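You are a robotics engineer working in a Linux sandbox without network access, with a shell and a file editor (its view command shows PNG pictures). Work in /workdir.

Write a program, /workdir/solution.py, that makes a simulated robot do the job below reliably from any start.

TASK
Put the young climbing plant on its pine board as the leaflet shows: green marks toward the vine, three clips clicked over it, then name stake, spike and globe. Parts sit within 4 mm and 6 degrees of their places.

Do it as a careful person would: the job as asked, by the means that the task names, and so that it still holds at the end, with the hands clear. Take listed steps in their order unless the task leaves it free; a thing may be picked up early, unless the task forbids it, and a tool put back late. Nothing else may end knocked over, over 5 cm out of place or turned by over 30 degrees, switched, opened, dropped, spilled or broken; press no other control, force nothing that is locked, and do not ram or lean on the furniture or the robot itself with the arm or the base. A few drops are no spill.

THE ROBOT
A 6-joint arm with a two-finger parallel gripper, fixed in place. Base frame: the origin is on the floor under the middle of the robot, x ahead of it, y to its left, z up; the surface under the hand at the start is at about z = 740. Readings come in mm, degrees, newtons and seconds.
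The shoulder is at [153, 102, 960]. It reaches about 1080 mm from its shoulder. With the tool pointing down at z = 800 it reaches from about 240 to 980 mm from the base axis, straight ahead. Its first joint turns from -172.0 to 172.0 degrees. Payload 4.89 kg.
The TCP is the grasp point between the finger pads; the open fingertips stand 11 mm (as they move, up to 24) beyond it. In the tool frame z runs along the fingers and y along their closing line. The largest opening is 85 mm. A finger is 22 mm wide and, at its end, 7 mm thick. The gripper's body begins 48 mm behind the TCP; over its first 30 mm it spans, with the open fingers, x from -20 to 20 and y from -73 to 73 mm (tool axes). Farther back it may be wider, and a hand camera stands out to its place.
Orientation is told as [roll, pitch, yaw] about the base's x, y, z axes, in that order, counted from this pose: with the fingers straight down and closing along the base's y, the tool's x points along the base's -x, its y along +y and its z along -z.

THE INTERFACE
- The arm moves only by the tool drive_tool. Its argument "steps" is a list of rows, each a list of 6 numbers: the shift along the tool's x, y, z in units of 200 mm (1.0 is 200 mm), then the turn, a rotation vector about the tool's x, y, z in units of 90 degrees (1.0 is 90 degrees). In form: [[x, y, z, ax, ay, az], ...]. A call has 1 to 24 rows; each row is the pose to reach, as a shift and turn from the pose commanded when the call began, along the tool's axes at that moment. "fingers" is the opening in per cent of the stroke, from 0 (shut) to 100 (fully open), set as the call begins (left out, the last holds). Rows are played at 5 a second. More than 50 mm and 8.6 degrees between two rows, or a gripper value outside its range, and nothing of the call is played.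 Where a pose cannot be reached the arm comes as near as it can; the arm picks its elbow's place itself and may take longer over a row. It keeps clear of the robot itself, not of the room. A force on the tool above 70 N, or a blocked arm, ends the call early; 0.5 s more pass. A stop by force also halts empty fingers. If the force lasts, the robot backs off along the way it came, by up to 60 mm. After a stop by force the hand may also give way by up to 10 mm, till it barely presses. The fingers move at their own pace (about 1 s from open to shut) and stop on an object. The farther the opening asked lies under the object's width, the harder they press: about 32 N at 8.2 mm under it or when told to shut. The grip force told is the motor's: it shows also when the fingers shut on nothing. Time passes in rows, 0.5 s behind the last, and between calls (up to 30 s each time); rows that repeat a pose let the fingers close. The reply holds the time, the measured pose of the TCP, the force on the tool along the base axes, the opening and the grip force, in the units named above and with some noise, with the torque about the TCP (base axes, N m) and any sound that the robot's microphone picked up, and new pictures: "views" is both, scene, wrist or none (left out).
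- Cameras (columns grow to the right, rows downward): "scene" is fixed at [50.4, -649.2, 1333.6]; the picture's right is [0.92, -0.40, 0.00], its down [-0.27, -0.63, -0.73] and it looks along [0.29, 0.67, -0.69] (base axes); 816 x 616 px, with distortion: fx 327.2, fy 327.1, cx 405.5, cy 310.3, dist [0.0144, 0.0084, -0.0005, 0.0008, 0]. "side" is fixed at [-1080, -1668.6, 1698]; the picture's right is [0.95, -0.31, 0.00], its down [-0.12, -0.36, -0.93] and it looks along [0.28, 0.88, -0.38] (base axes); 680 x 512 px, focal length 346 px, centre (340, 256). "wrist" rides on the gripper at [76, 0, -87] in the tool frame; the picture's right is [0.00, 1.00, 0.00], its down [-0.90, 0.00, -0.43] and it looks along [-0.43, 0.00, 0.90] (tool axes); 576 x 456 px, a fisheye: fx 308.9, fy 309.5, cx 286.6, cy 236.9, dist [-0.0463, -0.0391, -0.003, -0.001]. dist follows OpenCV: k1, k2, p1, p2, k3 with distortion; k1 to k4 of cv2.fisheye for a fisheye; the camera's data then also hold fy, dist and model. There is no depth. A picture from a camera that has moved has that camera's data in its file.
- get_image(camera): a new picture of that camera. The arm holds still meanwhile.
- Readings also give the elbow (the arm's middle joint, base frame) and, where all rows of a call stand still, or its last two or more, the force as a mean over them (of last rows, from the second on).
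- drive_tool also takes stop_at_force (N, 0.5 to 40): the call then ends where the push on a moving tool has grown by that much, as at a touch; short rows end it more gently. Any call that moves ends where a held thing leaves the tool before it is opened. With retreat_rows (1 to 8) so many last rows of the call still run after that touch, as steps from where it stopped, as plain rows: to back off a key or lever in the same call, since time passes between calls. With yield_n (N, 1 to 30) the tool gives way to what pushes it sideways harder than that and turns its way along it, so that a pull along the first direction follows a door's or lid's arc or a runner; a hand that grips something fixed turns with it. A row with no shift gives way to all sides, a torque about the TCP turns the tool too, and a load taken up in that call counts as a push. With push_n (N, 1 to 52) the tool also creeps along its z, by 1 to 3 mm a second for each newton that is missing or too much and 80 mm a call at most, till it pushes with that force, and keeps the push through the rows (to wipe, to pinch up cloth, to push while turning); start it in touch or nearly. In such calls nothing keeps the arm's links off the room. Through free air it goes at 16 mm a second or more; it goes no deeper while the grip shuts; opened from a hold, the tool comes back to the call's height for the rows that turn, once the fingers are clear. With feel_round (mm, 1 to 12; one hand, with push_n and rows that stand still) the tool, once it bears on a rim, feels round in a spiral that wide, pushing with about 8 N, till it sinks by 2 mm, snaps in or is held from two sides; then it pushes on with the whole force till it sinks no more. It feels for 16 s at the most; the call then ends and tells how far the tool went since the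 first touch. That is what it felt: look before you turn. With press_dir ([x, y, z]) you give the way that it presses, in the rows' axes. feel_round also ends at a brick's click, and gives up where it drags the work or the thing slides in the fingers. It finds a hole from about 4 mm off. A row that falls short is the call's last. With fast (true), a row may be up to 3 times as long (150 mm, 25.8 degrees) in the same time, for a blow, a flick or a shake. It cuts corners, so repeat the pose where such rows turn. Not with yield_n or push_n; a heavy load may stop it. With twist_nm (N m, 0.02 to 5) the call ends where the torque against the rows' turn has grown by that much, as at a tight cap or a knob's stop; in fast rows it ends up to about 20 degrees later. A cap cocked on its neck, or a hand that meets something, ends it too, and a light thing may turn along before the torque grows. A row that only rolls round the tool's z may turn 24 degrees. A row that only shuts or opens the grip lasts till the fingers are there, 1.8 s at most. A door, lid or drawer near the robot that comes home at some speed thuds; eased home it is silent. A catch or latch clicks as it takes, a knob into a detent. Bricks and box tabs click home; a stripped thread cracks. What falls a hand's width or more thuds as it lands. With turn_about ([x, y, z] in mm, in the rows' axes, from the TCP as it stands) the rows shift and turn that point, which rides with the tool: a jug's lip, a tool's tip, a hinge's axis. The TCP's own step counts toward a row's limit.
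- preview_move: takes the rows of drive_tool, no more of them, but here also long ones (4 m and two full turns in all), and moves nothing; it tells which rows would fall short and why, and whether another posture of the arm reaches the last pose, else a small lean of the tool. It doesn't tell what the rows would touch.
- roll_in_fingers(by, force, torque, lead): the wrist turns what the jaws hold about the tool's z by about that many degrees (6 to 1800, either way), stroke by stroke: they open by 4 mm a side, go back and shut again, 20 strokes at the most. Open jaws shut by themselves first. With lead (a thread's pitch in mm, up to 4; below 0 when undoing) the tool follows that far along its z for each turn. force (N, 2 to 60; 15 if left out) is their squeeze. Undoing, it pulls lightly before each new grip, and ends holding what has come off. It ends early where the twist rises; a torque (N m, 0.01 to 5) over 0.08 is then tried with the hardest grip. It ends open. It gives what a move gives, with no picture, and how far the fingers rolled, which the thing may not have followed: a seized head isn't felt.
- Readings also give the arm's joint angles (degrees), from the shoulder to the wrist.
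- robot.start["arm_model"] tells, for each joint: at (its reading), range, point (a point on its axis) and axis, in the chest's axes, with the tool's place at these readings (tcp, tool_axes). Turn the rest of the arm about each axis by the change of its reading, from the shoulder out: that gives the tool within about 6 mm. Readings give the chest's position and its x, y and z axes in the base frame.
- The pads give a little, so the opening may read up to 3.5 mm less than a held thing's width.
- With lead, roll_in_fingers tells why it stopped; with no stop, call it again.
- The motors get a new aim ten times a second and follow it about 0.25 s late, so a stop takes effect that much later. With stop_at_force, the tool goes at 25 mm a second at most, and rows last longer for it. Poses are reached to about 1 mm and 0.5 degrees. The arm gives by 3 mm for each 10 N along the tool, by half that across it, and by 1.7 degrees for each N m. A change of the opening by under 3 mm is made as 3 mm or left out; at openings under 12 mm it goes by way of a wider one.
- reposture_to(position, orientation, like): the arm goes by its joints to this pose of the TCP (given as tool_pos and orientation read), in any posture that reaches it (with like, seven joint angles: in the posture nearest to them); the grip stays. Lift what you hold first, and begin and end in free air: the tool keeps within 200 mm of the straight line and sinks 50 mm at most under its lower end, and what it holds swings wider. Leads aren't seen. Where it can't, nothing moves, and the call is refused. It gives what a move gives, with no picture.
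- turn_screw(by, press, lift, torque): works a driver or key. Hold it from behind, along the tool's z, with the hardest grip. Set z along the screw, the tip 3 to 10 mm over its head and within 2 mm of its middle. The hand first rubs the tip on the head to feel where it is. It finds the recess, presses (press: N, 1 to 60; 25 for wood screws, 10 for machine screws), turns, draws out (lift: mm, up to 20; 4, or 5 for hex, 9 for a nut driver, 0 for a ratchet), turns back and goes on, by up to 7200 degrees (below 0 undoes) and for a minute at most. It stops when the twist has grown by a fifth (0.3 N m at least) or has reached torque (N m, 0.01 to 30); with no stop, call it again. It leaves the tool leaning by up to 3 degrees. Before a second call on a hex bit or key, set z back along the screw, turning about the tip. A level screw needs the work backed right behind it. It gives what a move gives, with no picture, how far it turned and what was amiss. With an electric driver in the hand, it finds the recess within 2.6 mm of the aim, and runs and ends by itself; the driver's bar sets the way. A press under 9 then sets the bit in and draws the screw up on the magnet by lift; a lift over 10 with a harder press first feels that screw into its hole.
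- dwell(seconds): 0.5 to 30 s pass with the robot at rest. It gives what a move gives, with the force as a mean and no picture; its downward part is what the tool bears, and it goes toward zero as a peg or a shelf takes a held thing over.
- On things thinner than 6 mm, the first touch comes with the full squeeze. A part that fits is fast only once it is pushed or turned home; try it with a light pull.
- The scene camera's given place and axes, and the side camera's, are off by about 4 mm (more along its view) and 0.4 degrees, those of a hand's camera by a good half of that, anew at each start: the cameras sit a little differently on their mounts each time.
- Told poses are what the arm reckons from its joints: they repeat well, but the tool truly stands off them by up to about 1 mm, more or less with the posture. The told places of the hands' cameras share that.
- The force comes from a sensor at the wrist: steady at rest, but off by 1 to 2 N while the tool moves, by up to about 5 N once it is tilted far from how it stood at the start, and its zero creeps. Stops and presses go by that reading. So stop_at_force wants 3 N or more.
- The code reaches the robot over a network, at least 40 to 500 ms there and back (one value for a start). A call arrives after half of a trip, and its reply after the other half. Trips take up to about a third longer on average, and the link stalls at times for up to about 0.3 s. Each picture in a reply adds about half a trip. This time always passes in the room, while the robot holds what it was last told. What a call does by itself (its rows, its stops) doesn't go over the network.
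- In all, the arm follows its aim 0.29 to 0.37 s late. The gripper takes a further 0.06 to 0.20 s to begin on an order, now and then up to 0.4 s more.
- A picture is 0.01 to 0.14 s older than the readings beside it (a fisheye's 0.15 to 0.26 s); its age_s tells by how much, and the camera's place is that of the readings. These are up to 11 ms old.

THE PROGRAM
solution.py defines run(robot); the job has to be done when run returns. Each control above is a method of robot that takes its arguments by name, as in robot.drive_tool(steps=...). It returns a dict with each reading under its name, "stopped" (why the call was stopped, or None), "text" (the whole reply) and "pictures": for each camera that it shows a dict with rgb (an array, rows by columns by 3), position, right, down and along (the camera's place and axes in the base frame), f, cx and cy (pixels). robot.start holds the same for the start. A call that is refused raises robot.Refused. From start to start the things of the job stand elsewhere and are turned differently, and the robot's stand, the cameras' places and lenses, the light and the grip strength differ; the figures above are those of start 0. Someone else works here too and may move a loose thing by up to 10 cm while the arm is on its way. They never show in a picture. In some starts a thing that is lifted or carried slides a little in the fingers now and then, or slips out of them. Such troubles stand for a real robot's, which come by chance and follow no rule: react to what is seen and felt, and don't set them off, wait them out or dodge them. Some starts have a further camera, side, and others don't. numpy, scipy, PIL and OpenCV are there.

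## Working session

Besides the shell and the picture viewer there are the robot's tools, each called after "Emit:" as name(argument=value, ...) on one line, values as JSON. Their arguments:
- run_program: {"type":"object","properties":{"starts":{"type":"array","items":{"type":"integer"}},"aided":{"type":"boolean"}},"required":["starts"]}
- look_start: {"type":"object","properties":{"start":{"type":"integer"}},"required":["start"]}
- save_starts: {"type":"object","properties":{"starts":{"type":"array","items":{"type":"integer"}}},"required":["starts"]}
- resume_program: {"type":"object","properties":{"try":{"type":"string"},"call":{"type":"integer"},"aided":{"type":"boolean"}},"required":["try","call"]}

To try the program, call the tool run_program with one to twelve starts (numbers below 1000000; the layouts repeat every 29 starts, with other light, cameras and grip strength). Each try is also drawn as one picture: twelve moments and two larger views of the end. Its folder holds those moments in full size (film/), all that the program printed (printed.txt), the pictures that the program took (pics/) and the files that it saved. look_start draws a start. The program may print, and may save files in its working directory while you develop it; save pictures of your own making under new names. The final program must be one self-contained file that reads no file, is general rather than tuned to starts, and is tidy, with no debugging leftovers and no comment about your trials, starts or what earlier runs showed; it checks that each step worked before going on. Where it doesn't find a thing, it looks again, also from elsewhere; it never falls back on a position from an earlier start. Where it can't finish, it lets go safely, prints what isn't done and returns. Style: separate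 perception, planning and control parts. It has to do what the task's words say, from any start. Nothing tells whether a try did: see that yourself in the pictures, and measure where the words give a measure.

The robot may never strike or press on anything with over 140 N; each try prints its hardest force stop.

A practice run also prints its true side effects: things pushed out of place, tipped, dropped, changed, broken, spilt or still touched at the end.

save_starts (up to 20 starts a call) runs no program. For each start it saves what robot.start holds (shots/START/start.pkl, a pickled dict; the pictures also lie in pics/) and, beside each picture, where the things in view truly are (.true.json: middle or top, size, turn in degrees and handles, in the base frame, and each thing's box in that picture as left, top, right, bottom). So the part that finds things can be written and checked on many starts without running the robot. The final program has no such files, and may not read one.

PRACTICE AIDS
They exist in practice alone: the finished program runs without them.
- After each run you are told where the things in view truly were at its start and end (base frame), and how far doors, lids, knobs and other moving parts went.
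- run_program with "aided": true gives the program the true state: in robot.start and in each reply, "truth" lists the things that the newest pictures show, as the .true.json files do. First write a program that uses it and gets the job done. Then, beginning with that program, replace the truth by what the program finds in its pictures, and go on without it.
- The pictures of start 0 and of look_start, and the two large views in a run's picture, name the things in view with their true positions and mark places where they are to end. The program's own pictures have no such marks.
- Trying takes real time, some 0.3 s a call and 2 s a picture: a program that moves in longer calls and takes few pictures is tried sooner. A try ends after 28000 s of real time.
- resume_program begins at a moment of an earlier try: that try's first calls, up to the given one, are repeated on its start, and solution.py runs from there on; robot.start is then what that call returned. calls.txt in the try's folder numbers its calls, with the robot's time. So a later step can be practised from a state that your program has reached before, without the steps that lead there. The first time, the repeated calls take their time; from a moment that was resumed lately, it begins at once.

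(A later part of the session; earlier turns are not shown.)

```bash
cd /workdir; cat src/50_plans*
```

```text
# ======================================================================================
# Planning: grasps, ways into the pot, and viewpoints
# ======================================================================================

CAMERA_PLACE, CAMERA_AIM = np.array([76.0, 0.0, -87.0]), unit([-0.43, 0.0, 0.903])


class Grasp:
    """The tool's pose in a part's frame, the openings that go with it, and where the approach begins.

    The fingertips end `over` beyond the point; with a `dip` they press that far on, onto the bench under a thin part.
    """

    def __init__(self, point, over, axes, width, spread, shut=0.0, approach=62, give=2.5, dip=0.0):
        self.pose = Pose(point, axes).backed(Hand.tip_at(width) - over)
        self.width, self.spread, self.shut, self.give, self.dip = width, spread, shut, give, dip
        self.standoff = self.pose.backed(approach) if np.isscalar(approach) else self.pose.shifted(approach)


def board_grasp(side, level, lean, over):
    """The board by its edges from the front or the back, or by its faces from a side."""
    width = 12.0 if side % 180 else 29.9
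    return Grasp((0, 0, level), over, tool_axes(side, lean), width, width + 20)


def fallen_plant_grasps():
    """The plant by its stem or by a bare stretch of its vine, from every side on which its leaves leave room."""
    for lean, roll in itertools.product((70, 90, 55), (180, 0)):
        yield Grasp((22, 0, 66.5), 5.2, tool_axes(0, lean, roll), 6.0, 24)
    vine = spaced(VINE, 4.0)
    ways = (45, 6, 0), (70, 6, 0), (70, 6, 180), (90, 6, 180), (90, 6, 0), (45, -3, 0), (90, 1.5, 0), (90, 1.5, 180)
    for (lean, over, roll), level, side in itertools.product(ways, (124, 198, 256), range(0, 360, 15)):
        grasp = Grasp((36.3, 0, level), over, tool_axes(side, lean, roll), 5.6, 24)
        points = np.vstack([FOLIAGE.points, vine[np.abs(vine[:, 2] - level) > 25]])
        if min(Hand.at(grasp.spread).distance(grasp.pose.backed(by).local(points)).min() for by in (0, 20, 40, 60)) > 5:
            yield grasp


def stake_grasp(yaw, lean):
    """The stake by the edges of its plate."""
    width = 46 * math.cos(math.radians(yaw))
    return Grasp((0, 0, 77), 7, tool_axes(yaw, lean), width, 59, width - 6)


def flat_stake_grasp(level, lean, roll=0):
    """The lying stake by the edges of its plate or its post, with the corners of the pads down on the bench."""
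    width, axes = 46.0 if level > 60 else 12.0, tool_axes(0, lean, roll)
    return Grasp((1, 0, level) - 11 * np.sign(axes[0, 0]) * axes[:, 0], 0, axes, width, width + 8, width - 6, dip=1.5)


def tab_grasp(lean, roll=0.0):
    """The clip by its tab, the pads as deep as the bench and the clip's shoulders allow."""
    sine, cosine = math.sin(math.radians(abs(lean))), math.cos(math.radians(lean))
    height = max(-5.7 + 11 * sine, -3.0)
    if lean > 0:
        back = min(11 * cosine, (7 - height) * cosine / sine)
    else:
        back = 11 * cosine + 12.7 * sine / cosine
    return Grasp((-7.8 - back, 0, height), 0, tool_axes(0, lean, roll), 12.0, 26)


def span_grasp(one, other, lean, roll, short=3.0):
    """The clip between two opposite points of its outline; leaning, the pads' lower corners reach `short` past them."""
    one, other = np.append(one, 0.0), np.append(other, 0.0)
    yaw, width = bearing(other - one) - 90, flat(other - one)
    ahead = np.sign(lean) * (11 * math.cos(math.radians(lean)) - short) * heading(yaw)
    height = max(-5.0 + 11 * math.sin(math.radians(abs(lean))), -2.5)
    point = (one + other) / 2 + ahead + height * Z
    return Grasp(point, 0, tool_axes(yaw, lean, roll), width, width + 12, 25, give=width - 29)


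GRASPS = {
    "board": ([Grasp((0, 0, level), 9.5, tool_axes(0, 45), 29.9, 50, approach=approach)
               for level in (170, 185) for approach in (62, (-55, 0, 0))]
              + [board_grasp(side, level, lean, over) for lean, over in ((45, 6), (45, -4.5), (70, 0.5), (90, 4))
                 for level in (175, 250, 120) for side in (0, 180, 90, -90)]),
    "plant": [Grasp((22, 0, 66.5), 5.2, tool_axes(0, lean), 6.0, 24, approach=approach)
              for approach in ((-60, 0, 40), (-38, 0, 30)) for lean in (45, 38, 30)],
    "clip": [tab_grasp(lean) for lean in (45, 38, 52, 30)],
    "stake": ([stake_grasp(yaw, lean) for yaw in (0, 10, -10) for lean in (55, 45, 65)]
              + [flat_stake_grasp(72, lean) for lean in (75, 45, 65, 55)]),
    "spike": [Grasp((0, 0, 72), over, tool_axes(0, lean), 29.4, 48, 24) for over in (7, 4) for lean in (45, 35)],
    "globe": [Grasp((0, 0, 72), 10, tool_axes(0, lean), 47.6, 66, 43) for lean in (62, 70, 52)],
}
CLIP_DIAGONALS = [((x, -side * y), (21, side * 16.6)) for x, y in ((-2.5, 16.6), (-21, 6)) for side in (1, -1)]
CLIP_LEANS = (0, 20, -20, 40, -40, 52, -52)
STAKE_HOLDS = ((72, 75), (76, 105), (50, 75), (53, 105), (72, 55), (76, 125),
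               (53, 125), (76, 142), (72, 40), (30, 105), (30, 130))
ROLLS = (0, 180)
# Grasps that only serve to move a part to a place where it can be taken properly, the surest first.
SHIFTING_GRASPS = {
    "plant": list(fallen_plant_grasps()),
    "clip": ([span_grasp((5, -16.6), (5, 16.6), lean, roll) for lean in CLIP_LEANS for roll in ROLLS]
             + [tab_grasp(lean, roll) for lean in (0, 20, -20, 35, 50) for roll in ROLLS]
             + [span_grasp(*ends, lean, roll) for lean in CLIP_LEANS for ends in CLIP_DIAGONALS for roll in ROLLS]
             + [span_grasp(*ends, lean, roll, 5.5) for lean in (52, -52) for ends in CLIP_DIAGONALS[2:] for roll in ROLLS]),
    "stake": ([flat_stake_grasp(level, lean, roll) for level, lean in STAKE_HOLDS for roll in ROLLS]
              + [Grasp((0, -13, 74), 6, tool_axes(90, lean, roll), 2.0, 24, give=1.2)
                 for lean in (73, 50, 95, 30, 115) for roll in ROLLS]),
    "spike": [Grasp((0, 0, 67), 7, tool_axes(0, lean, roll), 29.4, 48, 24)
              for lean in (45, 70, 20, 95, 0, 120) for roll in ROLLS],
    "globe": [Grasp((0, 0, 72), 10, tool_axes(0, lean, roll), 47.6, 66, 43)
              for lean in (62, 35, 85, 10, 110, 135) for roll in ROLLS],
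}
# Where a small part can be pinched as a last resort: a point, the closing line's heading and rise, and the width.
PINCH_SITES = {
    "clip": ([((-14, 0, 2.5), 90, 0, 12.0), ((4, 0, 2.5), 90, 0, 33.2), ((-14, 0, 0), 0, 90, 14.0)]
             + [site for side in (1, -1) for site in (((15, side * 15, 2.5), 90, 0, 3.3),
                                                      ((7, side * 13.5, 2.5), 0, 0, 28.0), ((2, side * 13, 0), 0, 90, 14.0))]
             + [((*np.add(one, other) / 2, 2.5), bearing(np.subtract(other, one)), 0, flat(np.subtract(other, one)))
                for one, other in CLIP_DIAGONALS]),
    "stake": [((0, 0, 74), 90, 0, 46.0), ((0, 0, 48), 90, 0, 12.0), ((0, 0, 81), 0, 0, 2.0),
              ((0, 16, 74), 0, 0, 2.0), ((0, -16, 74), 0, 0, 2.0)],
    "spike": [((0, 0, 65), 90, 0, 29.4), ((0, 0, 42), 90, 0, 20.5)],
    "globe": [((0, 0, 72), 90, rise, 47.6) for rise in (0, 25, 45)],
}


@functools.cache
def last_resort_grasps(kind):
    """Pinches with the tips or the corners of the pads, from every side on which the part itself leaves room."""
    grasps = []
    for (side, over), (point, yaw, rise, width) in itertools.product(((0, 5), (7, 4), (-7, 4)), PINCH_SITES.get(kind, [])):
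        for lean, roll in itertools.product(range(0, 360, 20), (0, 180)):
            axes = rot_z(yaw - 90) @ rot_x(rise) @ tool_axes(0, lean, roll)
            grasp = Grasp(point + side * axes[:, 0], over, axes, width, width + 7, max(width - 4.6, 0), 45, give=4.0)
            if all(Hand.at(opening).distance(grasp.pose.backed(by).local(BLOBS[kind].points)).min() > gap
                   for opening, by, gap in ((width + 3, 0, 0.5), (grasp.spread, 0, 1.5), (grasp.spread, 20, 1.5))):
                grasps.append(grasp)
    return grasps


# Poses that count as the same: round parts turned at will, a clip upside down, the stake reversed or tipped in its holder.
STANCES = {name: [Pose(R=rot_z(spin)) for spin in range(0, 360, 15)] for name in ROUND}
STANCES["clip"] = [Pose(), Pose(R=rot_x(180))]
STANCES["stake"] = [Pose((0, 0, 12), rot_x(bank) @ rot_z(turn)) @ Pose((0, 0, -12))
                    for turn in (0, 180) for bank in (0, -6, 6)]


def at(x, y, z, pitch=0.0):
    return Pose((x, y, z), rot_y(pitch))


def slanted(x, y, yaw):
    """A clip's pose beside its seat, from where the tip of its left arm is on the board."""
    return Pose((x - CLIP_HOME, y, 0), rot_z(yaw)) @ Pose((-21, 13.3, 0))


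class Entry:
    """A part's way to its seat, as poses in the seat's frame, and the hand's way out.

    The fingers open by `slack` to let go; `nudge` is the step in which a missed opening is felt for; `home` are the
    heights over the seat that count as seated.
    """

    def __init__(self, outside, inside, slack, nudge, retreat=None, home=(-3, 3.5)):
        self.outside, self.inside, self.slack, self.retreat, self.home = outside, inside, slack, retreat, home
        self.nudges = nudge * np.array([(0, 0, 0), (1, 0, 0), (-1, 0, 0), (0, 1, 0), (0, -1, 0), (2, 0, 0), (-2, 0, 0)])

    def way_out(self, tool, seat):
        return tool.backed(62) if self.retreat is None else tool.shifted(seat.R @ self.retreat)


ENTRIES = {
    "board": Entry([at(0, 0, 125), at(0, 0, 88)], [at(0, 0, 70), at(0, 0, -4)], 20, 1.1),
    "plant": Entry([at(-50, 0, 85), at(-2, 0, 58)], [at(-1, 0, 15), at(0, 0, -3)], 14, 2.5),
    "clip": Entry([slanted(-48, -13.3, 0), slanted(-20, -13.3, 0)],
                  [slanted(*step) for step in ((-12, -15.5, 12), (-3.2, -15.5, 12), (-3.2, -11.5, 12), (-3.2, -11.5, 6),
                                               (-3.2, -11.8, 0), (0, -13.3, 0), (6.7, -13.3, 0), (10, -13.3, 0))],
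                  14, 1.1, (-45, 0, 0)),
    "stake": Entry([at(-35, 0, 62), at(0, 0, 59), at(0, 0, 40)],
                   [at(0, 0, 26), at(-1.6, 0, 12, -1.6), at(-1.6, 0, -4, -2.0)], 7, 2.0),
    "spike": Entry([at(-35, 0, 82), at(0, 0, 79), at(0, 0, 60)], [at(0, 0, 40), at(0, 0, 13)], 8.6, 3.5, home=(-3, 17)),
    "globe": Entry([at(-45, 0, 73), at(-25, 0, 46, -12), at(0, 0, 43, -12)],
                   [at(1, 0, 30, -10), at(0, 0, 24), at(0, 0, -4)], 8.4, 3.0),
}
STOWING = Entry([at(0, 0, 70), at(0, 0, 42)], [at(0, 0, 20), at(0, 0, -8)], 12, 2.5, home=(-8, 10))
# Where a part stands in its holder on the mat.
STANDS = {"plant": (31, 251, 2), "spike": (40, -190, 4), "globe": (40, -291, 4)}


class Pinch:
    """The tool's pose, in a clip's frame, in which the fingers span the clip's tab and the board's back."""

    def __init__(self, offset, axes, width, standoff):
        self.pose, self.width = Pose(np.add(offset, (-21, 0, 0)), tool_axes(*axes)), width
        self.spread, self.standoff = width + 10, self.pose.backed(standoff)


PINCHES = {"clip 1": Pinch((30.2, 7.2, 6.3), (-124, 56.5, -33.5), 52.2, 80),
           "clip 2": Pinch((29.3, 7.8, 0.8), (-116, 91, 22), 53.4, 55),
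           "clip 3": Pinch((30.2, 2.9, 3.2), (-127.5, 73, -26), 53.8, 80)}


def pinch_pose(name, poses):
    """The tool's pose for squeezing a clip that sits loosely in its notch."""
    seat = seat_of(name, poses)
    tab = seat.local(poses[name]((-21, 0, 0))) + (21, 0, 0)
    return seat @ Pose(np.clip(tab, (-4, -1, -2), (0, 1, 1))) @ PINCHES[name].pose


def finished(pot):
    """The poses of all parts once the job is done."""
    poses = {"pot": pot}
    for name in PARTS[1:]:
        poses[name] = seat_of(name, poses)
    return poses


def entry_room(planner, name, seat, grasp):
    """The arm's room while it seats a part; the hand's place among the potted parts is known to be free."""
    entry = ENTRIES[kind_of(name)]
    tools = [seat @ pose @ grasp.pose for pose in entry.outside + entry.inside[-1:]]
    tools.append(entry.way_out(tools[-1], seat))
    return min(planner.room(tool, grasp.width + entry.slack, PARTS, plenty=25) for tool in tools)


def assembly_room(planner, pot):
    """The arm's least room over the whole job for a pose of the pot."""
    poses = finished(pot)
    built = planner.supposing(**{name: BLOBS[name].placed(poses[name]) for name in PARTS[:3]})
    least = math.inf
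    for name in PARTS[1:]:
        least = min(least, entry_room(built, name, poses[name], GRASPS[kind_of(name)][0]))
        if name in PINCHES:
            pinch = PINCHES[name]
            least = min([least] + [built.room(poses[name] @ pose, pinch.spread, PARTS, plenty=25)
                                   for pose in (pinch.pose, pinch.standoff)])
        if least < 0:
            break
    return least


def stays_in_reach(planner, pot, leeway):
    """Whether the whole job can still be reached when the pot has turned a little either way."""
    return all(assembly_room(planner, pot @ Pose(R=rot_z(turn))) > 0 for turn in (leeway, -leeway))


def best_pot_yaw(planner, pot):
    """The heading of the pot that lies deepest within those at which the whole job can be reached, and its merit."""
    yaws = bearing(pot.p) + np.arange(56, 132, 3.0)
    rooms = np.clip([assembly_room(planner, Pose.upright(*pot.p, yaw)) for yaw in yaws], -10, 25)
    merit = np.convolve(np.pad(rooms, 3, constant_values=-10), np.array([1, 2, 3, 4, 3, 2, 1]) / 16, "valid")
    best = np.argmax(merit - np.abs(wrap(yaws - pot.yaw)) / 50)
    return float(yaws[best]), float(min(merit[best], rooms[best]))


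def best_pot_pose(planner, pot):
    """A pose of the pot at which the whole job can be reached, shifted from the present one only where need be."""
    others = planner.supposing(BLOBS["pot"], pot=None)
    inward = heading(bearing(pot.p)) * np.sign(730 - flat(pot.p))
    best = (-math.inf, pot)
    for shift in [0 * Z] + [reach * rot_z(swing) @ inward for reach in (35, 70, 105) for swing in (0, 45, -45)]:
        way = [BLOBS["pot"].placed(pot.shifted(share * shift)).points for share in (0.5, 1)]
        on_mat = np.all(np.abs(planner.mat.local(pot.p + shift)[:2]) < np.subtract(MAT_HALF, 55))
        if not shift.any() or on_mat and min(thing.distance(np.vstack(way)).min() for thing in others.things.values()) > 6:
            yaw, merit = best_pot_yaw(planner, pot.shifted(shift))
            best = max(best, (merit, Pose.upright(*pot.p + shift, yaw)), key=lambda option: option[0])
            if merit > 5:
                break
    return best[1]


RIM_SPREAD = 28.0
ROOMY = 6.0
LIFTS = (30.0, 45.0, 60.0, 75.0)


def rim_stroke(planner, pot, goal):
    """Tool poses that move the pot by its rim, as far toward a goal as one stroke can."""
    shift, turn = pot.gap_to(goal)
    count = max(2, math.ceil(turn / 4), math.ceil(shift / 6))
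    stations = [pot.toward(goal, k / count) for k in range(count + 1)]
    best = ((1, 0), None)
    for side, first in itertools.product((90, -90), range(0, 360, 15)):
        grasp = Pose(R=rot_z(first)) @ Pose((75, 0, 136), tool_axes(side))
        stroke, least, roll = [], math.inf, None
        for k in range(count + 1):
            tool = stations[k] @ grasp
            q = planner.kin.joints(tool)
            if q is None or roll is not None and abs(q[5] - roll) > 30:
                break
            if k % 3 == 0 or k == count:
                room = min(planner.room(pose, RIM_SPREAD, ["pot"]) for pose in (tool, tool.backed(55)))
                if room < 20:
                    break
                least = min(least, room)
            stroke, roll = stroke + [tool], q[5]
        best = max(best, ((len(stroke), least), stroke), key=lambda option: option[0])
    return best[1]


def upward_of(name, part):
    """The way in which a part comes out of what it stands in."""
    return part.R[:, 2] if name in ("stake", "plant") and part.tilt < 30 else Z


def pick_room(planner, name, part, grasp, ignore=()):
    """The room while the hand closes in on a part and lifts it; the fingertips may come close to the bench."""
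    tool, others = part @ grasp.pose, planner.supposing(**{name: None})
    if tool.R[2, 2] > 0.1 or grasp.dip and part.R[2, 0] > -0.9:
        return -math.inf
    if any(others.room(tool.backed(grasp.dip), opening, ignore, plenty=1) < 0.2 for opening in (grasp.width, grasp.spread)):
        return -math.inf
    way = [part @ grasp.standoff, tool, tool.shifted(LIFTS[0] * upward_of(name, part))]
    camera = tool(Hand.at(grasp.spread).camera.corners)[:, 2].min() - MAT_TOP
    return min(camera, others.room_along(way, grasp.spread, ["floor", *ignore], enough=1.0))


def lift_of(planner, tool, upward, opening):
    """The pose over a grasp in which the loaded hand has most room."""
    poses = [tool.shifted(height * upward) for height in LIFTS]
    rooms = [planner.room(pose, opening, plenty=45) for pose in poses]
    passable = np.minimum.accumulate(rooms) > min(rooms[0], 3) - 1
    return poses[int(np.argmax(np.where(passable, rooms, -math.inf)))]


def pick_options(planner, name, part, grasps, ignore=(), usable=lambda grasp: True, least=2.0):
    """Ways to take a part, best first: its stance, the grasp, and the room that they leave."""
    options = []
    for rank, grasp in enumerate(grasps):
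        if sum(room > 8 for *_, room in options) >= 4:
            break
        for stance in STANCES.get(name, [Pose()]):
            room = pick_room(planner, name, part @ stance, grasp, ignore)
            if room > least and usable(grasp):
                q = planner.kin.joints(part @ stance @ grasp.standoff)
                ease = min(np.minimum(q - planner.kin.LOW, planner.kin.HIGH - q).min(), 30)
                oddness = abs(q[5]) / 120 + 6 * rank / max(len(grasps), 10) + 0.4 * (stance.tilt % 180)
                options.append((min(room, 12) + ease / 15 - oddness, stance, grasp, room))
    return [option[1:] for option in sorted(options, key=lambda option: -option[0])]


def best_room(options):
    return options[0][2] if options else -math.inf


def shifting_options(planner, name, part, desperate=True):
    """Ways to take a part only to move it; the plant only so that it can be stood up, if possible ready to be taken."""
    def options(ready):
        return pick_options(planner, name, part, SHIFTING_GRASPS.get(kind_of(name), []), usable=lambda grasp: (
            name != "plant" or any(standing_seats(planner, name, grasp.pose.inverse(), grasp.width, ready))))

    usual = options(True) or (options(False) if name == "plant" and part.tilt > 30 else [])
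    if usual or not desperate:
        return usual
    brushing = planner.supposing(**{other: thing.shrunk(5) for other, thing in planner.things.items()
                                    if other in ("pot", "plant")})
    grasps = last_resort_grasps(kind_of(name))
    return (pick_options(planner, name, part, grasps, least=1.0)
            or pick_options(brushing, name, part, SHIFTING_GRASPS[kind_of(name)] + grasps if grasps else [], least=1.0))


def part_to_shift(planner, name, loose, room):
    """Which of the loose parts to move so that one of them can be taken with more than the present room, if any."""
    def room_to_shift(world, part):
        return best_room(shifting_options(world, part, loose[part], desperate=False))

    def room_to_take(world):
        return best_room(pick_options(world, name, loose[name], GRASPS[kind_of(name)]))

    own = room_to_shift(planner, name)
    if own >= ROOMY:
        return name
    present = max(room, own, room_to_take(planner))
    others = sorted((other for other in loose if other != name), key=lambda other: flat(loose[other].p - loose[name].p))
    for other in [other for other in others if other in CLIPS + ROUND][:3]:
        cleared = planner.supposing(**{other: None})
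        if min(max(room_to_take(cleared), room_to_shift(cleared, name)), room_to_shift(planner, other)) > present + 2:
            return other
    return name if own > room + 1 or room == own == -math.inf and shifting_options(planner, name, loose[name]) else None


def once_planted(planner, pot):
    """A planner for the time when board and plant stand in the pot."""
    poses = finished(pot)
    return planner.supposing(**{name: BLOBS[name].placed(poses[name]) for name in ("board", "plant")})


def laying_pose(name, hold, opening):
    """How a held part is let go on the bench: as it rests, or slanted by as much as the hand needs to keep clear."""
    kind, hand = kind_of(name), Hand.at(opening)
    rest = min((RESTS[kind][-1][0] @ stance for stance in STANCES[kind]), key=lambda rest: (rest @ hold.inverse()).R[2, 2])
    lean = heading(bearing((rest @ hold.inverse()).R[:, 2]) + 90)
    for slant in range(0, 61, 12):
        part = Pose(R=rot_vec(slant * lean)) @ rest
        tool = part @ hold.inverse()
        lowest = min(part(BLOBS[kind].points)[:, 2].min(), tool(hand.pad_corners)[:, 2].min() - 0.5)
        if min(tool(hand.corners[len(hand.pad_corners):])[:, 2].min() - 4, tool.backed(242).p[2] - 90) > lowest:
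            break
    return part.shifted(-lowest * Z)


def free_spots(planner, pot, name, hold, opening):
    """Poses on the mat where a held part can be laid down and later taken properly, or else at least more easily."""
    kind, now, later = kind_of(name), planner.supposing(), once_planted(planner, pot)
    laid, needed = laying_pose(name, hold, opening), SHAPES[kind].reach + 15
    spots = planner.mat(box_points((-125, -385, 0), (125, 385, 0), 32.0))
    clear = np.min([thing.distance(spots + 7 * Z) for world in (now, later) for thing in world.things.values()], axis=0)
    far = np.linalg.norm(spots - pot((-170, 0, 0)), axis=1)
    outlying = np.maximum(np.abs(planner.mat.local(spots)[:, :2]) - (70, 300), 0).sum(axis=1)
    order = np.argsort(far / 7 + outlying / 3 + np.abs(np.hypot(*spots.T[:2]) - 620) / 12 - np.minimum(clear, needed + 40))
    proper = GRASPS[kind][-1 if kind == "stake" else 0]
    for grasp, wanted in ((proper, 14), (proper, 8), (SHIFTING_GRASPS[kind][0], 8)):
        for index in order[clear[order] > needed]:
            for turn in (0, 30, -30, 60, -60, 90, -90, 135, -135, 180):
                spot = Pose.upright(*spots[index], bearing(spots[index]) + turn)
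                tool = spot @ laid @ hold.inverse()
                way = (tool, tool.shifted(50 * Z), tool.backed(55))
                if (all(now.room(pose, max(opening + 14, 56), ["floor"], plenty=wanted) >= wanted for pose in way)
                        and pick_room(later, name, spot @ RESTS[kind][-1][0], grasp) > wanted):
                    yield spot @ laid
                    break


def standing_seats(planner, name, hold, opening, ready=True):
    """Poses in which a held part can be stood in its holder; if `ready`, so that it can be taken properly from there."""
    if name not in STANDS:
        return
    empty, place = planner.supposing(**{name: None}), planner.mat(STANDS[name])
    others = [thing for other, thing in empty.things.items() if other in PARTS or flat(thing.centre - place) > 10]
    for turn in sorted(range(-170, 181, 10), key=abs):
        seat = Pose.upright(*place, bearing(place) + turn)
        tools = [seat @ pose @ hold.inverse() for pose in STOWING.outside + [Pose()]]
        way = tools + [tools[-1].backed(62)]
        if (all(empty.room(tool, opening + STOWING.slack, plenty=3) > 2 for tool in way)
                and (not ready or pick_room(empty, name, seat, GRASPS[name][0]) > 4)
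                and min(BLOBS[name].placed(seat).least(thing.distance, 10) for thing in others) > 8
                and empty.room_along(way, opening + STOWING.slack, enough=2) > 2):
            yield seat


def withdrawal(planner, tool, opening):
    """The end of a move that swings the fingers down and back, out from under whatever may lean on the hand."""
    along, wrist = tool.R[:, 2], tool.backed(200).p
    axes = rot_vec(Pose(R=tool.R @ TOOL_DOWN).tilt * heading(bearing(along) + 90)) @ tool.R
    hanging = Pose((*wrist[:2], max(wrist[2] - 200, MAT_TOP + 50)), axes)
    start = min(planner.room(tool, opening) - 2, 6)
    for back, swing in itertools.product((140, 100, 60, 20), (0, 30, -30, 60, -60)):
        goal = hanging.shifted(-back * heading(bearing(along) + swing))
        if planner.room_along([tool, goal, goal], opening, enough=start) >= start:
            return goal
    return None


def shedding_ways(planner):
    """Ways to lay down what hangs on the hand: high over an open part of the mat, down, and aside with a turn."""
    for side, roll in ((90, 60), (-90, -60), (180, 0), (0, 90), (90, -60)):
        for place in planner.mat([(x, y, 70) for y in (260, 320, 200, -260) for x in (-10, -70)]):
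            low = Pose(place, tool_axes(planner.mat.yaw))
            way = [low.shifted(290 * Z), low, Pose(place + 120 * heading(planner.mat.yaw + side), low.R @ rot_z(roll))]
            if planner.room_along(way + [way[-1].shifted(170 * Z)], 85, enough=8) >= 8:
                yield way
                break


def overlooks(tool, pot):
    """Whether the hand's camera is high enough to see the soil."""
    return tool(CAMERA_PLACE)[2] > pot.p[2] + SOIL + 45


def viewpoints(planner, target, distance, yaw, lean, opening):
    """Free tool poses from which the camera faces a point, the nearest to the wished one first."""
    changes = itertools.product((1.0, 1.2, 1.45, 1.8), (0, 20, -20, 45, -45), (0, 12, 24, 36, 50, -15))
    for scale, swing, tilt in sorted(changes, key=lambda c: 70 * (c[0] - 1) + 0.5 * abs(c[1]) + abs(c[2])):
        axes = tool_axes(yaw + swing, lean + tilt)
        pose = Pose(target - axes @ (scale * distance * CAMERA_AIM + CAMERA_PLACE), axes)
        if planner.room(pose, opening, plenty=21) > 20:
            yield pose
```

```bash
cd /workdir; cat src/60_control* src/45_world*; grep -n SHORT runs/079_start113/printed.txt | cut -c1-900
```

```text
# ======================================================================================
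# Control: moving the arm and the fingers
# ======================================================================================

class Trouble(Exception):
    """A step did not work out."""


class Dropped(Trouble):
    """What the fingers held has left them."""


class Moved(Trouble):
    """The pot is no longer where it was."""


class Arm:
    """Drives the robot by poses in the base frame and keeps its latest readings."""

    def __init__(self, robot):
        self.robot = robot
        self.reply = robot.start
        self.aim = self.pose
        self.trail = []
        self.sounds = []
        self.empty_under = None

    @property
    def pose(self):
        turn = Rotation.from_euler("xyz", self.reply["orientation"], degrees=True).as_matrix()
        return Pose(self.reply["tool_pos"], turn @ TOOL_DOWN)

    @property
    def opening(self):
        return float(self.reply["grip_width"])

    def _note(self, reply):
        self.reply = {**self.reply, **reply}
        self.sounds += [line[6:].strip() for line in reply["text"].splitlines() if line.startswith("heard:")]

    def has_heard(self, word, since):
        return any(word in sound for sound in self.sounds[since:])

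    def _check_grip(self):
        if self.empty_under is not None and self.opening < self.empty_under:
            self.empty_under = None
            raise Dropped("it slipped out of the fingers")

    def picture(self, camera="wrist"):
        self._note(self.robot.get_image(camera=camera))
        self._check_grip()
        return self.reply["pictures"][camera]

    def play(self, poses, step=49.0, **options):
        """Plays poses as rows of at most `step`. False where the call was stopped or fell short."""
        poses = [row for a, b in zip([self.aim] + poses, poses) for row in a.steps_to(b, step)]
        for first in range(0, len(poses), 24):
            part = [self.aim] + poses[first:first + 24]
            rows = [np.r_[self.aim.local(pose.p) / 200, vec_of(self.aim.R.T @ pose.R) / 90].tolist() for pose in part[1:]]
            try:
                self._note(self.robot.drive_tool(steps=rows, **options))
            except self.robot.Refused as refusal:
                raise Trouble(f"a move was refused: {refusal}") from refusal
            gaps = np.array([self.pose.gap_to(pose) for pose in part])
            arrived = not self.reply["stopped"] and np.all(gaps[-1] < (8, 4))
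            self.aim = part[-1] if arrived else self.pose
            self.trail += part[:np.argmin(gaps @ (1, 3))]
            self._check_grip()
            if not arrived:
                return False
        return True

    def line(self, goal, step=20.0, **options):
        """A straight move in rows of at most `step`."""
        return self.play([goal, goal], step, **options)

    def settle(self, goal, step=15.0):
        """A straight move through free air that ends with the readings on the goal."""
        for _ in range(3):
            if not self.line(goal, step):
                raise Trouble("the arm was held up")
            self.aim = self.pose
            shift, turn = self.aim.gap_to(goal)
            if shift < 0.35 and turn < 0.2:
                break

    def retrace(self, is_clear):
        """Goes back the way it came, up to the first pose that is clear."""
        way = [self.aim]
        while self.trail and len(way) < 40 and not is_clear(way[-1]):
            way.append(self.trail.pop())
        rest = list(self.trail)
        self.play(way[1:], 12)
        self.trail = rest

    def grip(self, opening):
        self.play([self.aim] * 4, fingers=float(np.clip(opening / 0.85, 0, 100)))
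        return self.opening

    def watch_grip(self, asked, narrowest):
        """From now on, fingers that close under the load's narrowest width, or as far as was asked of them, have lost it."""
        self.empty_under = max(min(self.opening - 3, narrowest), asked + 0.8)

    def release(self, opening):
        self.empty_under = None
        self.grip(opening)


# ======================================================================================
# Planning: obstacles and paths
# ======================================================================================

STAND = (Blob(box_points((-95, -215, 780), (135, 120, 780), 25.0), 22.0)
         .joined(Blob(spaced([(-88, -177, 800), (-88, -177, 1540)], 25.0), 32.0))
         .joined(Blob(box_points((-60, -230, 1530), (20, -150, 1530), 40.0), 70.0)))
BLIND_FLOOR = 1110.0
UNSEEN_FLOORS = {"plant": BLIND_FLOOR, "board": BLIND_FLOOR, "pot": 890.0, "globe": 855.0, "spike": 840.0}


class Planner:
    """Knows the obstacles, measures the room round the arm and finds paths."""

    FAR = 60.0

    def __init__(self, kinematics):
        self.kin = kinematics
        self.things = {"stand": STAND}
        self.floor = BLIND_FLOOR
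        self.mat, self.leaflet = None, None
        self.load = None
        self.random = np.random.default_rng(0)

    def learn(self, scene):
        """Takes its obstacles and its load from the scene; keeps high while a tall part is unaccounted for."""
        self.mat, self.leaflet = scene.mat, scene.leaflet
        self.things = {name: BLOBS[kind_of(name)].placed(pose) for name, pose in scene.poses.items()}
        self.things["stand"] = STAND
        if scene.mat is not None:
            self.things.update({f"holder {k}": blob.placed(scene.mat) for k, blob in enumerate(HOLDER_BLOBS)})
        self.load = scene.held and BLOBS[kind_of(scene.held)].placed(scene.hold)
        known = set(scene.poses) | {scene.held}
        self.floor = max([MAT_TOP] + [floor for name, floor in UNSEEN_FLOORS.items() if name not in known])

    def supposing(self, load=None, **things):
        """A planner with another load, and with things added or, where given as None, taken away."""
        other = copy.copy(self)
        other.load = load
        other.things = {name: blob for name, blob in {**self.things, **things}.items() if blob is not None}
        return other

    def room(self, pose, opening, ignore=(), q=None, plenty=FAR):
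        """The least gap, up to `plenty`, between arm, hand or load and the rest; hand and load may touch what is ignored."""
        q = self.kin.joints(pose) if q is None else q
        if q is None:
            return -math.inf
        hand, links = Hand.at(opening), self.kin.links(q)
        corners = pose(hand.corners)
        load = self.load and self.load.placed(pose)
        least = min(self._room_from_self(links, corners, load, plenty),
                    (links.ends[2:, :, 2].min(axis=1) - links.radii[2:]).min() - self.floor,
                    self._room_from_back(links.ends[2:].reshape(-1, 3)) - 50,
                    self._room_from_back(np.vstack([corners, load.points]) if load else corners))
        if "floor" not in ignore:
            lowest = np.vstack([pose(hand.tips), load.points]) if load else pose(hand.tips)
            least = min(least, corners[len(hand.pad_corners):, 2].min() - self.floor, self._height(lowest))
            if "pot" in self.things and "pot" not in ignore:
                x, y, z = self.things["pot"].frame.local(lowest).T
                least = min(least, z[np.hypot(x, y) < POT_RADIUS - 12].min(initial=math.inf) - SOIL)
        middle = pose((15, 0, -70))
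        centres = np.array([thing.centre for thing in self.things.values()])
        reaches = np.array([thing.reach for thing in self.things.values()])
        from_arm = links.gaps(centres)[:, 1:].min(axis=1) - reaches
        from_hand = np.linalg.norm(centres - middle, axis=1) - reaches - 115
        from_load = np.linalg.norm(centres - load.centre, axis=1) - reaches - load.reach if load else reaches + self.FAR
        for (name, thing), *bounds in zip(self.things.items(), from_arm, from_hand, from_load):
            if bounds[0] < least:
                least = thing.least(lambda points: links.gaps(points)[:, 1:].min(axis=1), least)
            if bounds[1] < least and name not in ignore:
                least = thing.least(lambda points: hand.distance(pose.local(points)), least)
            if bounds[2] < least and name not in ignore:
                least = load.least(thing.distance, least)
        return least

    def _height(self, points):
        """How far the lowest of some points is above the mat, or above the bench beside it."""
        if self.floor > MAT_TOP or points[:, 2].min() > MAT_TOP + self.FAR:
            return points[:, 2].min() - self.floor
        local = self.mat.local(points)
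        return (local[:, 2] + np.clip((np.abs(local[:, :2]) - MAT_HALF).max(axis=1) - 2, 0, MAT_THICK)).min()

    def _room_from_back(self, points):
        """The gap to the leaflet, which may stand anywhere behind the mat till it is seen, and to the wall and its shelf."""
        if self.mat is None:
            return math.inf
        depth, side, height = (self.leaflet or self.mat @ Pose((185, 0, -MAT_THICK))).local(points).T
        beside = np.abs(side) - (235 if self.leaflet else math.inf)
        leaflet = np.max([0.58 * height - 0.81 * depth - 3, height - 285, beside], axis=0)
        depth, _, height = self.mat.local(points).T
        return min(leaflet.min(), np.maximum(250 - depth, 700 - height).min(), 410 - depth.max())

    @staticmethod
    def _room_from_self(links, corners, load, plenty):
        """The gap from hand, wrist and load to the base and the long links."""
        gaps = [links.gaps(corners)[:, :3].min(), links.gaps(links.ends[4:].reshape(-1, 3))[:, :2].min() - 46]
        if load:
            gaps.append(load.least(lambda points: links.gaps(points)[:, :5].min(axis=1), plenty))
        return min(min(gaps) + 10, plenty)

    def room_along(self, poses, opening, ignore=(), enough=-math.inf):
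        """The least room on straight lines through the poses; gives up once it is under `enough`."""
        least = self.FAR
        for a, b in zip(poses, poses[1:]):
            for pose in [a] + a.steps_to(b, 6):
                least = self.room(pose, opening, ignore, plenty=least)
                if least < enough:
                    return least
        return least

    def path(self, start, goal, opening, margin=22.0):
        """Poses from start to goal that keep clear of everything, each with its room, or None."""
        qa, qb = self.kin.joints(start, give=20), self.kin.joints(goal)
        if qa is None or qb is None:
            return None
        ends = [(start, self.room(start, opening, q=qa)), (goal, self.room(goal, opening))]

        def clear(q):
            pose = self.kin.pose(q)
            wanted = min([margin] + [0.8 * room - 1 + 0.1 * np.linalg.norm(pose.p - end.p) for end, room in ends])
            return pose.R[2, 2] < 0.3 and self.room(pose, opening, q=q, plenty=wanted) >= wanted

        def free(a, b):
            count = self._steps(a, b, 14.0)
            order = sorted(range(1, count + 1), key=lambda k: -(k & -k))
            return all(clear(a + (b - a) * k / count) for k in order)

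        corners = [qa, qb] if free(qa, qb) else self._detour(qa, qb, clear, free)
        if corners is None:
            return None
        dense = []
        for a, b in zip(corners, corners[1:]):
            count = self._steps(a, b, 5.0)
            dense += [a + (b - a) * k / count for k in range(1, count + 1)]
        return self._paced(start, dense, opening)

    def _steps(self, a, b, length):
        sweep = np.abs(b - a) @ (13.0, 12.0, 9.0, 5.0, 4.5, 2.0)
        shift, turn = self.kin.pose(a).gap_to(self.kin.pose(b))
        return max(1, math.ceil(max(0.35 * sweep, shift + 2.5 * turn) / length))

    def _detour(self, qa, qb, clear, free):
        """Grows a tree from each end till they meet, then cuts corners."""
        trees = [[(qa, None)], [(qb, None)]]
        weights = np.array([3.0, 3.0, 2.0, 1.0, 1.0, 0.5])

        def trace(tree, index):
            return [] if index is None else trace(tree, tree[index][1]) + [tree[index][0]]

        for attempt in range(1500):
            spread = np.array([12.0, 14.0, 16.0, 20.0, 20.0, 20.0]) * (0.4 + attempt / 250)
            side = attempt % 2
            share = self.random.random() ** 2
            q = qa + (qb - qa) * (1 - share if side else share) + spread * self.random.normal(size=6)
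            if np.any(q < self.kin.LOW) or np.any(q > self.kin.HIGH) or not clear(q):
                continue
            links = []
            for tree in trees:
                nearest = sorted(range(len(tree)), key=lambda k: np.linalg.norm((tree[k][0] - q) * weights))
                links.append(next((k for k in nearest[:2] if free(tree[k][0], q)), None))
            if None not in links:
                corners = trace(trees[0], links[0]) + [q] + trace(trees[1], links[1])[::-1]
                return self._shortened(corners, free)
            for tree, link in zip(trees, links):
                if link is not None:
                    tree.append((q, link))
        return None

    @staticmethod
    def _shortened(corners, free):
        for _ in range(3):
            k = 1
            while k < len(corners) - 1:
                before, after = corners[k - 1], corners[k + 1]
                pulled = 0.6 * corners[k] + 0.2 * (before + after)
                if free(before, after):
                    del corners[k]
                    continue
                if free(before, pulled) and free(pulled, after):
                    corners[k] = pulled
                k += 1
        return corners

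    def _paced(self, start, dense, opening):
        """Thins a dense path out to rows: long ones in the open, short ones near things."""
        rows, last, previous, pace = [], start, None, 1.0
        for k, q in enumerate(dense):
            pose = self.kin.pose(q)
            if k % 3 == 0:
                pace = max(self.room(pose, opening, q=q, plenty=45) / 45, 0.3)
            shift, turn = last.gap_to(pose)
            if previous is not None and (shift > 45 * pace or turn > 8 * pace):
                rows.append(previous)
                last = previous
            previous = pose
        return rows + [previous]
2:[242 525s] SHORT time_s: 525.4
```

```bash
cd /workdir; head -24 runs/079_start113/printed.txt | cut -c1-400; cat src/40_arm*; cat dev/e50.py
```

```text
[239 0s] ===== clip 2 cpu 8
[242 525s] SHORT time_s: 525.4
tool_pos: [579.4, -104.1, 999.8]
orientation: [89.9, -74.6, -149.5]
force: [0.5, -2.0, -2.6]
moment: [-0.38, -0.08, 0.13]
grip_width: 64.0
grasp_force: 0.0
joint angles: [-4.3, 41.7, 0.0, 122.8, 254.3, 145.3, 15.4]
elbow: [342.0, -14.0, 1277.8]
out of reach, approached as far as the arm can: row 5 (row 5: the arm would meet the robot's body; short by 5.0 mm and 2.0 degrees)
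joints allow a turn about the tool's z of: [10.0, -170.0]
chest position: [-0.0, 0.0, 960.0]
chest axes: [[1.0, 0.0, 0.0], [0.0, 1.0, 0.0], [0.0, 0.0, 1.0]]
[242 525s]    [ 560.5 -242.7 1015.2] [ -57.4   10.2  103.5   96.1   49.6 -117. ] [140.8 124.7] 37
[242 525s]    [ 578.6 -260.9 1019.6] [ -55.2   11.1  101.1  102.5   53.8 -110.3] [158.  124.9] 40
[242 525s]    [ 599.2 -279.7 1028.4] [ -53.    12.    98.8  108.8   58.  -103.7] [179.  124.1] 42
[242 525s]    [ 621.8 -298.1 1042.1] [-50.8  12.9  96.4 115.1  62.2 -97.1] [203.  122.2] 40
[242 525s]    [ 638.5 -310.3 1054.6] [-49.2  13.5  94.7 119.5  65.2 -92.4] [221.4 120.2] 33
[242 525s]    [ 655.8 -321.5 1069.8] [-47.7  14.1  93.1 124.   68.1 -87.8] [240.9 117.7] 30
[242 525s]    [ 675.8 -332.9 1090.1] [-45.9  14.9  91.2 129.   71.5 -82.5] [264.2 114.1] 35
[242 525s]    [ 695.6 -342.3 1113.6] [-44.2  15.6  89.3 134.1  74.9 -77.2] [288.4 110. ] 39
[242 525s]    [ 717.1 -350.2 1143.4] [-42.2  16.4  87.2 139.8  78.7 -71.2] [316.4 104.5] 53
[242 525s]    [ 737.  -354.8 1176.5] [-40.2  17.2  85.  145.5  82.5 -65.3] [344.8  98.3] 60


# ======================================================================================
# Planning: the arm's kinematics and the hand's shape
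# ======================================================================================

class Kinematics:
    """Closed-form kinematics of the arm in its elbow-up posture."""

    UPPER, FORE, SIDE, WRIST, TOOL = 425.0, 392.1, 134.0, 100.0, 242.1
    LOW = np.array([-160.0, -80.0, 9.0, -55.0, 10.0, -170.0])
    HIGH = np.array([160.0, 100.0, 161.0, 268.0, 162.0, 170.0])
    RADII = np.array([85.0, 65.0, 50.0, 46.0, 46.0, 45.0])

    def __init__(self, start):
        self.hub = np.array(start["chest position"], float) + start["arm_model"]["point"][0]

    def joints(self, pose, give=0.0):
        """The joint angles for a pose of the TCP; None where it is out of reach with the limits widened by `give`."""
        along = pose.R[:, 2]
        wrist = pose.p - self.TOOL * along - self.hub
        if flat(wrist) < self.SIDE + 40 - give:
            return None
        q1 = bearing(wrist) - math.degrees(math.asin(self.SIDE / flat(wrist)))
        out, left = heading(q1), heading(q1 + 90)
        q5 = math.degrees(math.acos(np.clip(along @ left, -1, 1)))
        pitch = math.atan2(-(along @ out), -along[2])
        r = wrist @ out - self.WRIST * math.cos(pitch)
        h = wrist[2] + self.WRIST * math.sin(pitch)
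        cosine = (r * r + h * h - self.UPPER ** 2 - self.FORE ** 2) / (2 * self.UPPER * self.FORE)
        if abs(cosine) > 1 + give / 1000:
            return None
        cosine = min(cosine, 1.0)
        q3 = math.acos(cosine)
        q2 = math.atan2(r, h) - math.atan2(self.FORE * math.sin(q3), self.UPPER + self.FORE * cosine)
        pivot = out * math.cos(pitch) - Z * math.sin(pitch)
        q6 = math.atan2(pose.R[:, 1] @ pivot, -(pose.R[:, 0] @ pivot))
        q = np.array([q1, math.degrees(q2), math.degrees(q3), math.degrees(q2 + q3 - pitch), q5, math.degrees(q6)])
        return q if np.all(q >= self.LOW - give) and np.all(q <= self.HIGH + give) else None

    def _chain(self, q):
        out, left = heading(q[0]), heading(q[0] + 90)
        q2, q3, q4, q5 = np.radians(q[1:5])
        elbow = self.hub + self.UPPER * (out * math.sin(q2) + Z * math.cos(q2))
        fore = elbow + self.FORE * (out * math.sin(q2 + q3) + Z * math.cos(q2 + q3))
        pitch = q2 + q3 - q4
        pivot = out * math.cos(pitch) - Z * math.sin(pitch)
        along = -math.sin(q5) * (out * math.sin(pitch) + Z * math.cos(pitch)) + math.cos(q5) * left
        return left, elbow, fore, pivot, along, fore + self.SIDE * left + self.WRIST * pivot

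    def pose(self, q):
        _, _, _, pivot, along, wrist = self._chain(q)
        side = pivot[[1, 2, 0]] * along[[2, 0, 1]] - pivot[[2, 0, 1]] * along[[1, 2, 0]]
        return Pose(wrist + self.TOOL * along, np.array([-pivot, side, along]).T @ rot_z(q[5]))

    def links(self, q):
        """Capsules round the links: base, upper arm, forearm and the three of the wrist."""
        left, elbow, fore, pivot, along, wrist = self._chain(q)
        knuckle = fore + self.SIDE * left
        return Capsules([(self.hub - 260 * Z, self.hub + 20 * Z), (self.hub + 138 * left, elbow + 138 * left),
                         (elbow + 7 * left, fore + 7 * left), (fore - 15 * left, knuckle),
                         (knuckle - 25 * pivot, wrist), (wrist - 25 * along, wrist + 75 * along)], self.RADII)


class Capsules:
    """Line segments, each with a radius."""

    def __init__(self, ends, radii):
        self.ends, self.radii = np.array(ends), radii
        self.starts, self.runs = self.ends[:, 0], self.ends[:, 1] - self.ends[:, 0]
        self.squares = np.sum(self.runs ** 2, axis=1)

    def gaps(self, points):
        """How far each point lies outside each capsule."""
        along = points @ self.runs.T - np.sum(self.starts * self.runs, axis=1)
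        share = np.minimum(np.maximum(along / self.squares, 0), 1)
        direct = np.sum(points ** 2, axis=1)[:, None] - 2 * points @ self.starts.T + np.sum(self.starts ** 2, axis=1)
        return np.sqrt(np.abs(direct - share * (2 * along - share * self.squares))) - self.radii


class Prism:
    """A convex outline in a plane of the tool frame, drawn out to both sides of that plane."""

    def __init__(self, outline, across, half):
        outline = cv2.convexHull(np.array(outline, np.float32))[:, 0].astype(float)
        plane = [axis for axis in range(3) if axis != across]
        edges = np.roll(outline, -1, axis=0) - outline
        normals = unit(np.column_stack([edges[:, 1], -edges[:, 0]]))
        self.normals = np.zeros((len(outline), 3))
        self.normals[:, plane] = normals
        self.offsets = np.sum(normals * outline, axis=1)
        self.across, self.half = across, half
        self.corners = np.zeros((2, len(outline), 3))
        self.corners[:, :, plane] = outline
        self.corners[:, :, across] = [[-half], [half]]
        self.corners = self.corners.reshape(-1, 3)


def round_bar(a, b, radius):
    """The outline of a flat link with round ends."""
    turn = np.radians(np.arange(0, 360, 45) + 22.5)
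    ring = 1.04 * radius * np.column_stack([np.cos(turn), np.sin(turn)])
    return np.vstack([ring + a, ring + b])


class Hand:
    """The gripper and its camera as convex pieces in the tool frame, for one opening."""

    _known = {}

    def __init__(self, opening):
        half = opening / 2
        swing = math.asin((half - 5.7) / 57.5)
        self.tip = self.tip_at(opening)
        knuckle = np.array([half + 7.5, self.tip - 44.5])
        outer = knuckle + (18.0, -6.5)
        drive = math.radians(39.8 - 7.4) - swing
        crank = np.array([30.6 + 31.8 * math.cos(drive), -83.5 + 31.8 * math.sin(drive)])
        pad = [(half, self.tip), (half + 8, self.tip), (half + 14, self.tip - 7),
               (half + 14, self.tip - 38), (half, self.tip - 38)]
        pad_back = [(half + 8, self.tip - 16), (half + 14, self.tip - 16)]
        finger = [(np.vstack([round_bar(knuckle, outer, 6.5), pad_back]), 13.5),
                  (round_bar(knuckle, (13.2, -77.5), 6.5), 19.5),
                  (round_bar(outer, crank, 7.0), 13.5),
                  (round_bar(crank, (30.6, -83.5), 7.0), 9.0)]
        self.pads = [Prism(np.array(pad) * (side, 1), 0, 11.0) for side in (-1, 1)]
        self.rest = [Prism(outline * (side, 1), 0, width) for outline, width in finger for side in (-1, 1)]
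        self.rest += [Prism([(-20, -50), (20, -50), (43, -78), (43, -100), (-43, -100), (-43, -78)], 0, 20.0),
                      Prism([(-20, -72), (20, -72), (38, -100), (38, -150), (-38, -150), (-38, -100)], 1, 27.0),
                      Prism([(-20, -72), (20, -72), (38, -100), (38, -150), (-38, -150), (-38, -100)], 0, 27.0),
                      Prism([(-57, -79), (-28, -79), (-28, -126), (-57, -126)], 1, 20.0),
                      Prism([(64, -95), (89, -81), (100, -104), (75, -118)], 1, 16.0),
                      Prism([(36, -117), (72, -101), (76, -111), (36, -128)], 1, 7.0)]
        self.camera = self.rest[-2]
        pieces = self.pads + self.rest
        self.normals = np.vstack([piece.normals for piece in pieces])
        self.offsets = np.concatenate([piece.offsets for piece in pieces])
        self.first = np.cumsum([0] + [len(piece.offsets) for piece in pieces[:-1]])
        self.across, self.halves = [piece.across for piece in pieces], np.array([piece.half for piece in pieces])
        self.pad_corners = np.vstack([piece.corners for piece in self.pads])
        self.corners = np.vstack([piece.corners for piece in pieces])
        self.tips = skin([piece.corners for piece in self.pads], 5.0)
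        self.in_view = [piece.corners for piece in self.pads + self.rest[:-2]]

    def shape(self):
        return Shape(coloured("hand", self.in_view))

    @staticmethod
    def tip_at(opening):
        """How far the fingertips stand beyond the TCP."""
        return -33.2 + math.sqrt(57.5 ** 2 - (opening / 2 - 5.7) ** 2)

    @classmethod
    def at(cls, opening):
        key = int(round(np.clip(opening, 0, 85)))
        if key not in cls._known:
            cls._known[key] = cls(key)
        return cls._known[key]

    def distance(self, points):
        """How far points lie outside the hand, never overrated."""
        beside = np.maximum.reduceat(self.normals @ points.T - self.offsets[:, None], self.first)
        above = np.abs(points.T[self.across]) - self.halves[:, None]
        return np.where((beside > 0) & (above > 0), np.sqrt(beside ** 2 + above ** 2), np.maximum(beside, above)).min(axis=0)
_p2=Arm.play
def play2(s,poses,step=49.0,**k):
    a=s.aim; r=_p2(s,poses,step,**k)
    if not r:
        K=D.job.planner.kin; L('SHORT',s.reply['text'][:900]); rows=[row for x,y in zip([a]+poses,poses) for row in x.steps_to(y,step)]
        for P in rows: L('  ',P.p,K.joints(P,30),np.array(s.pose.gap_to(P)),round(D.job.world.room(P,64)))
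        raise SystemExit
    return r
Arm.play=play2
_r2=run
def run(robot):
    try: _r2(robot)
    except SystemExit: pass
```

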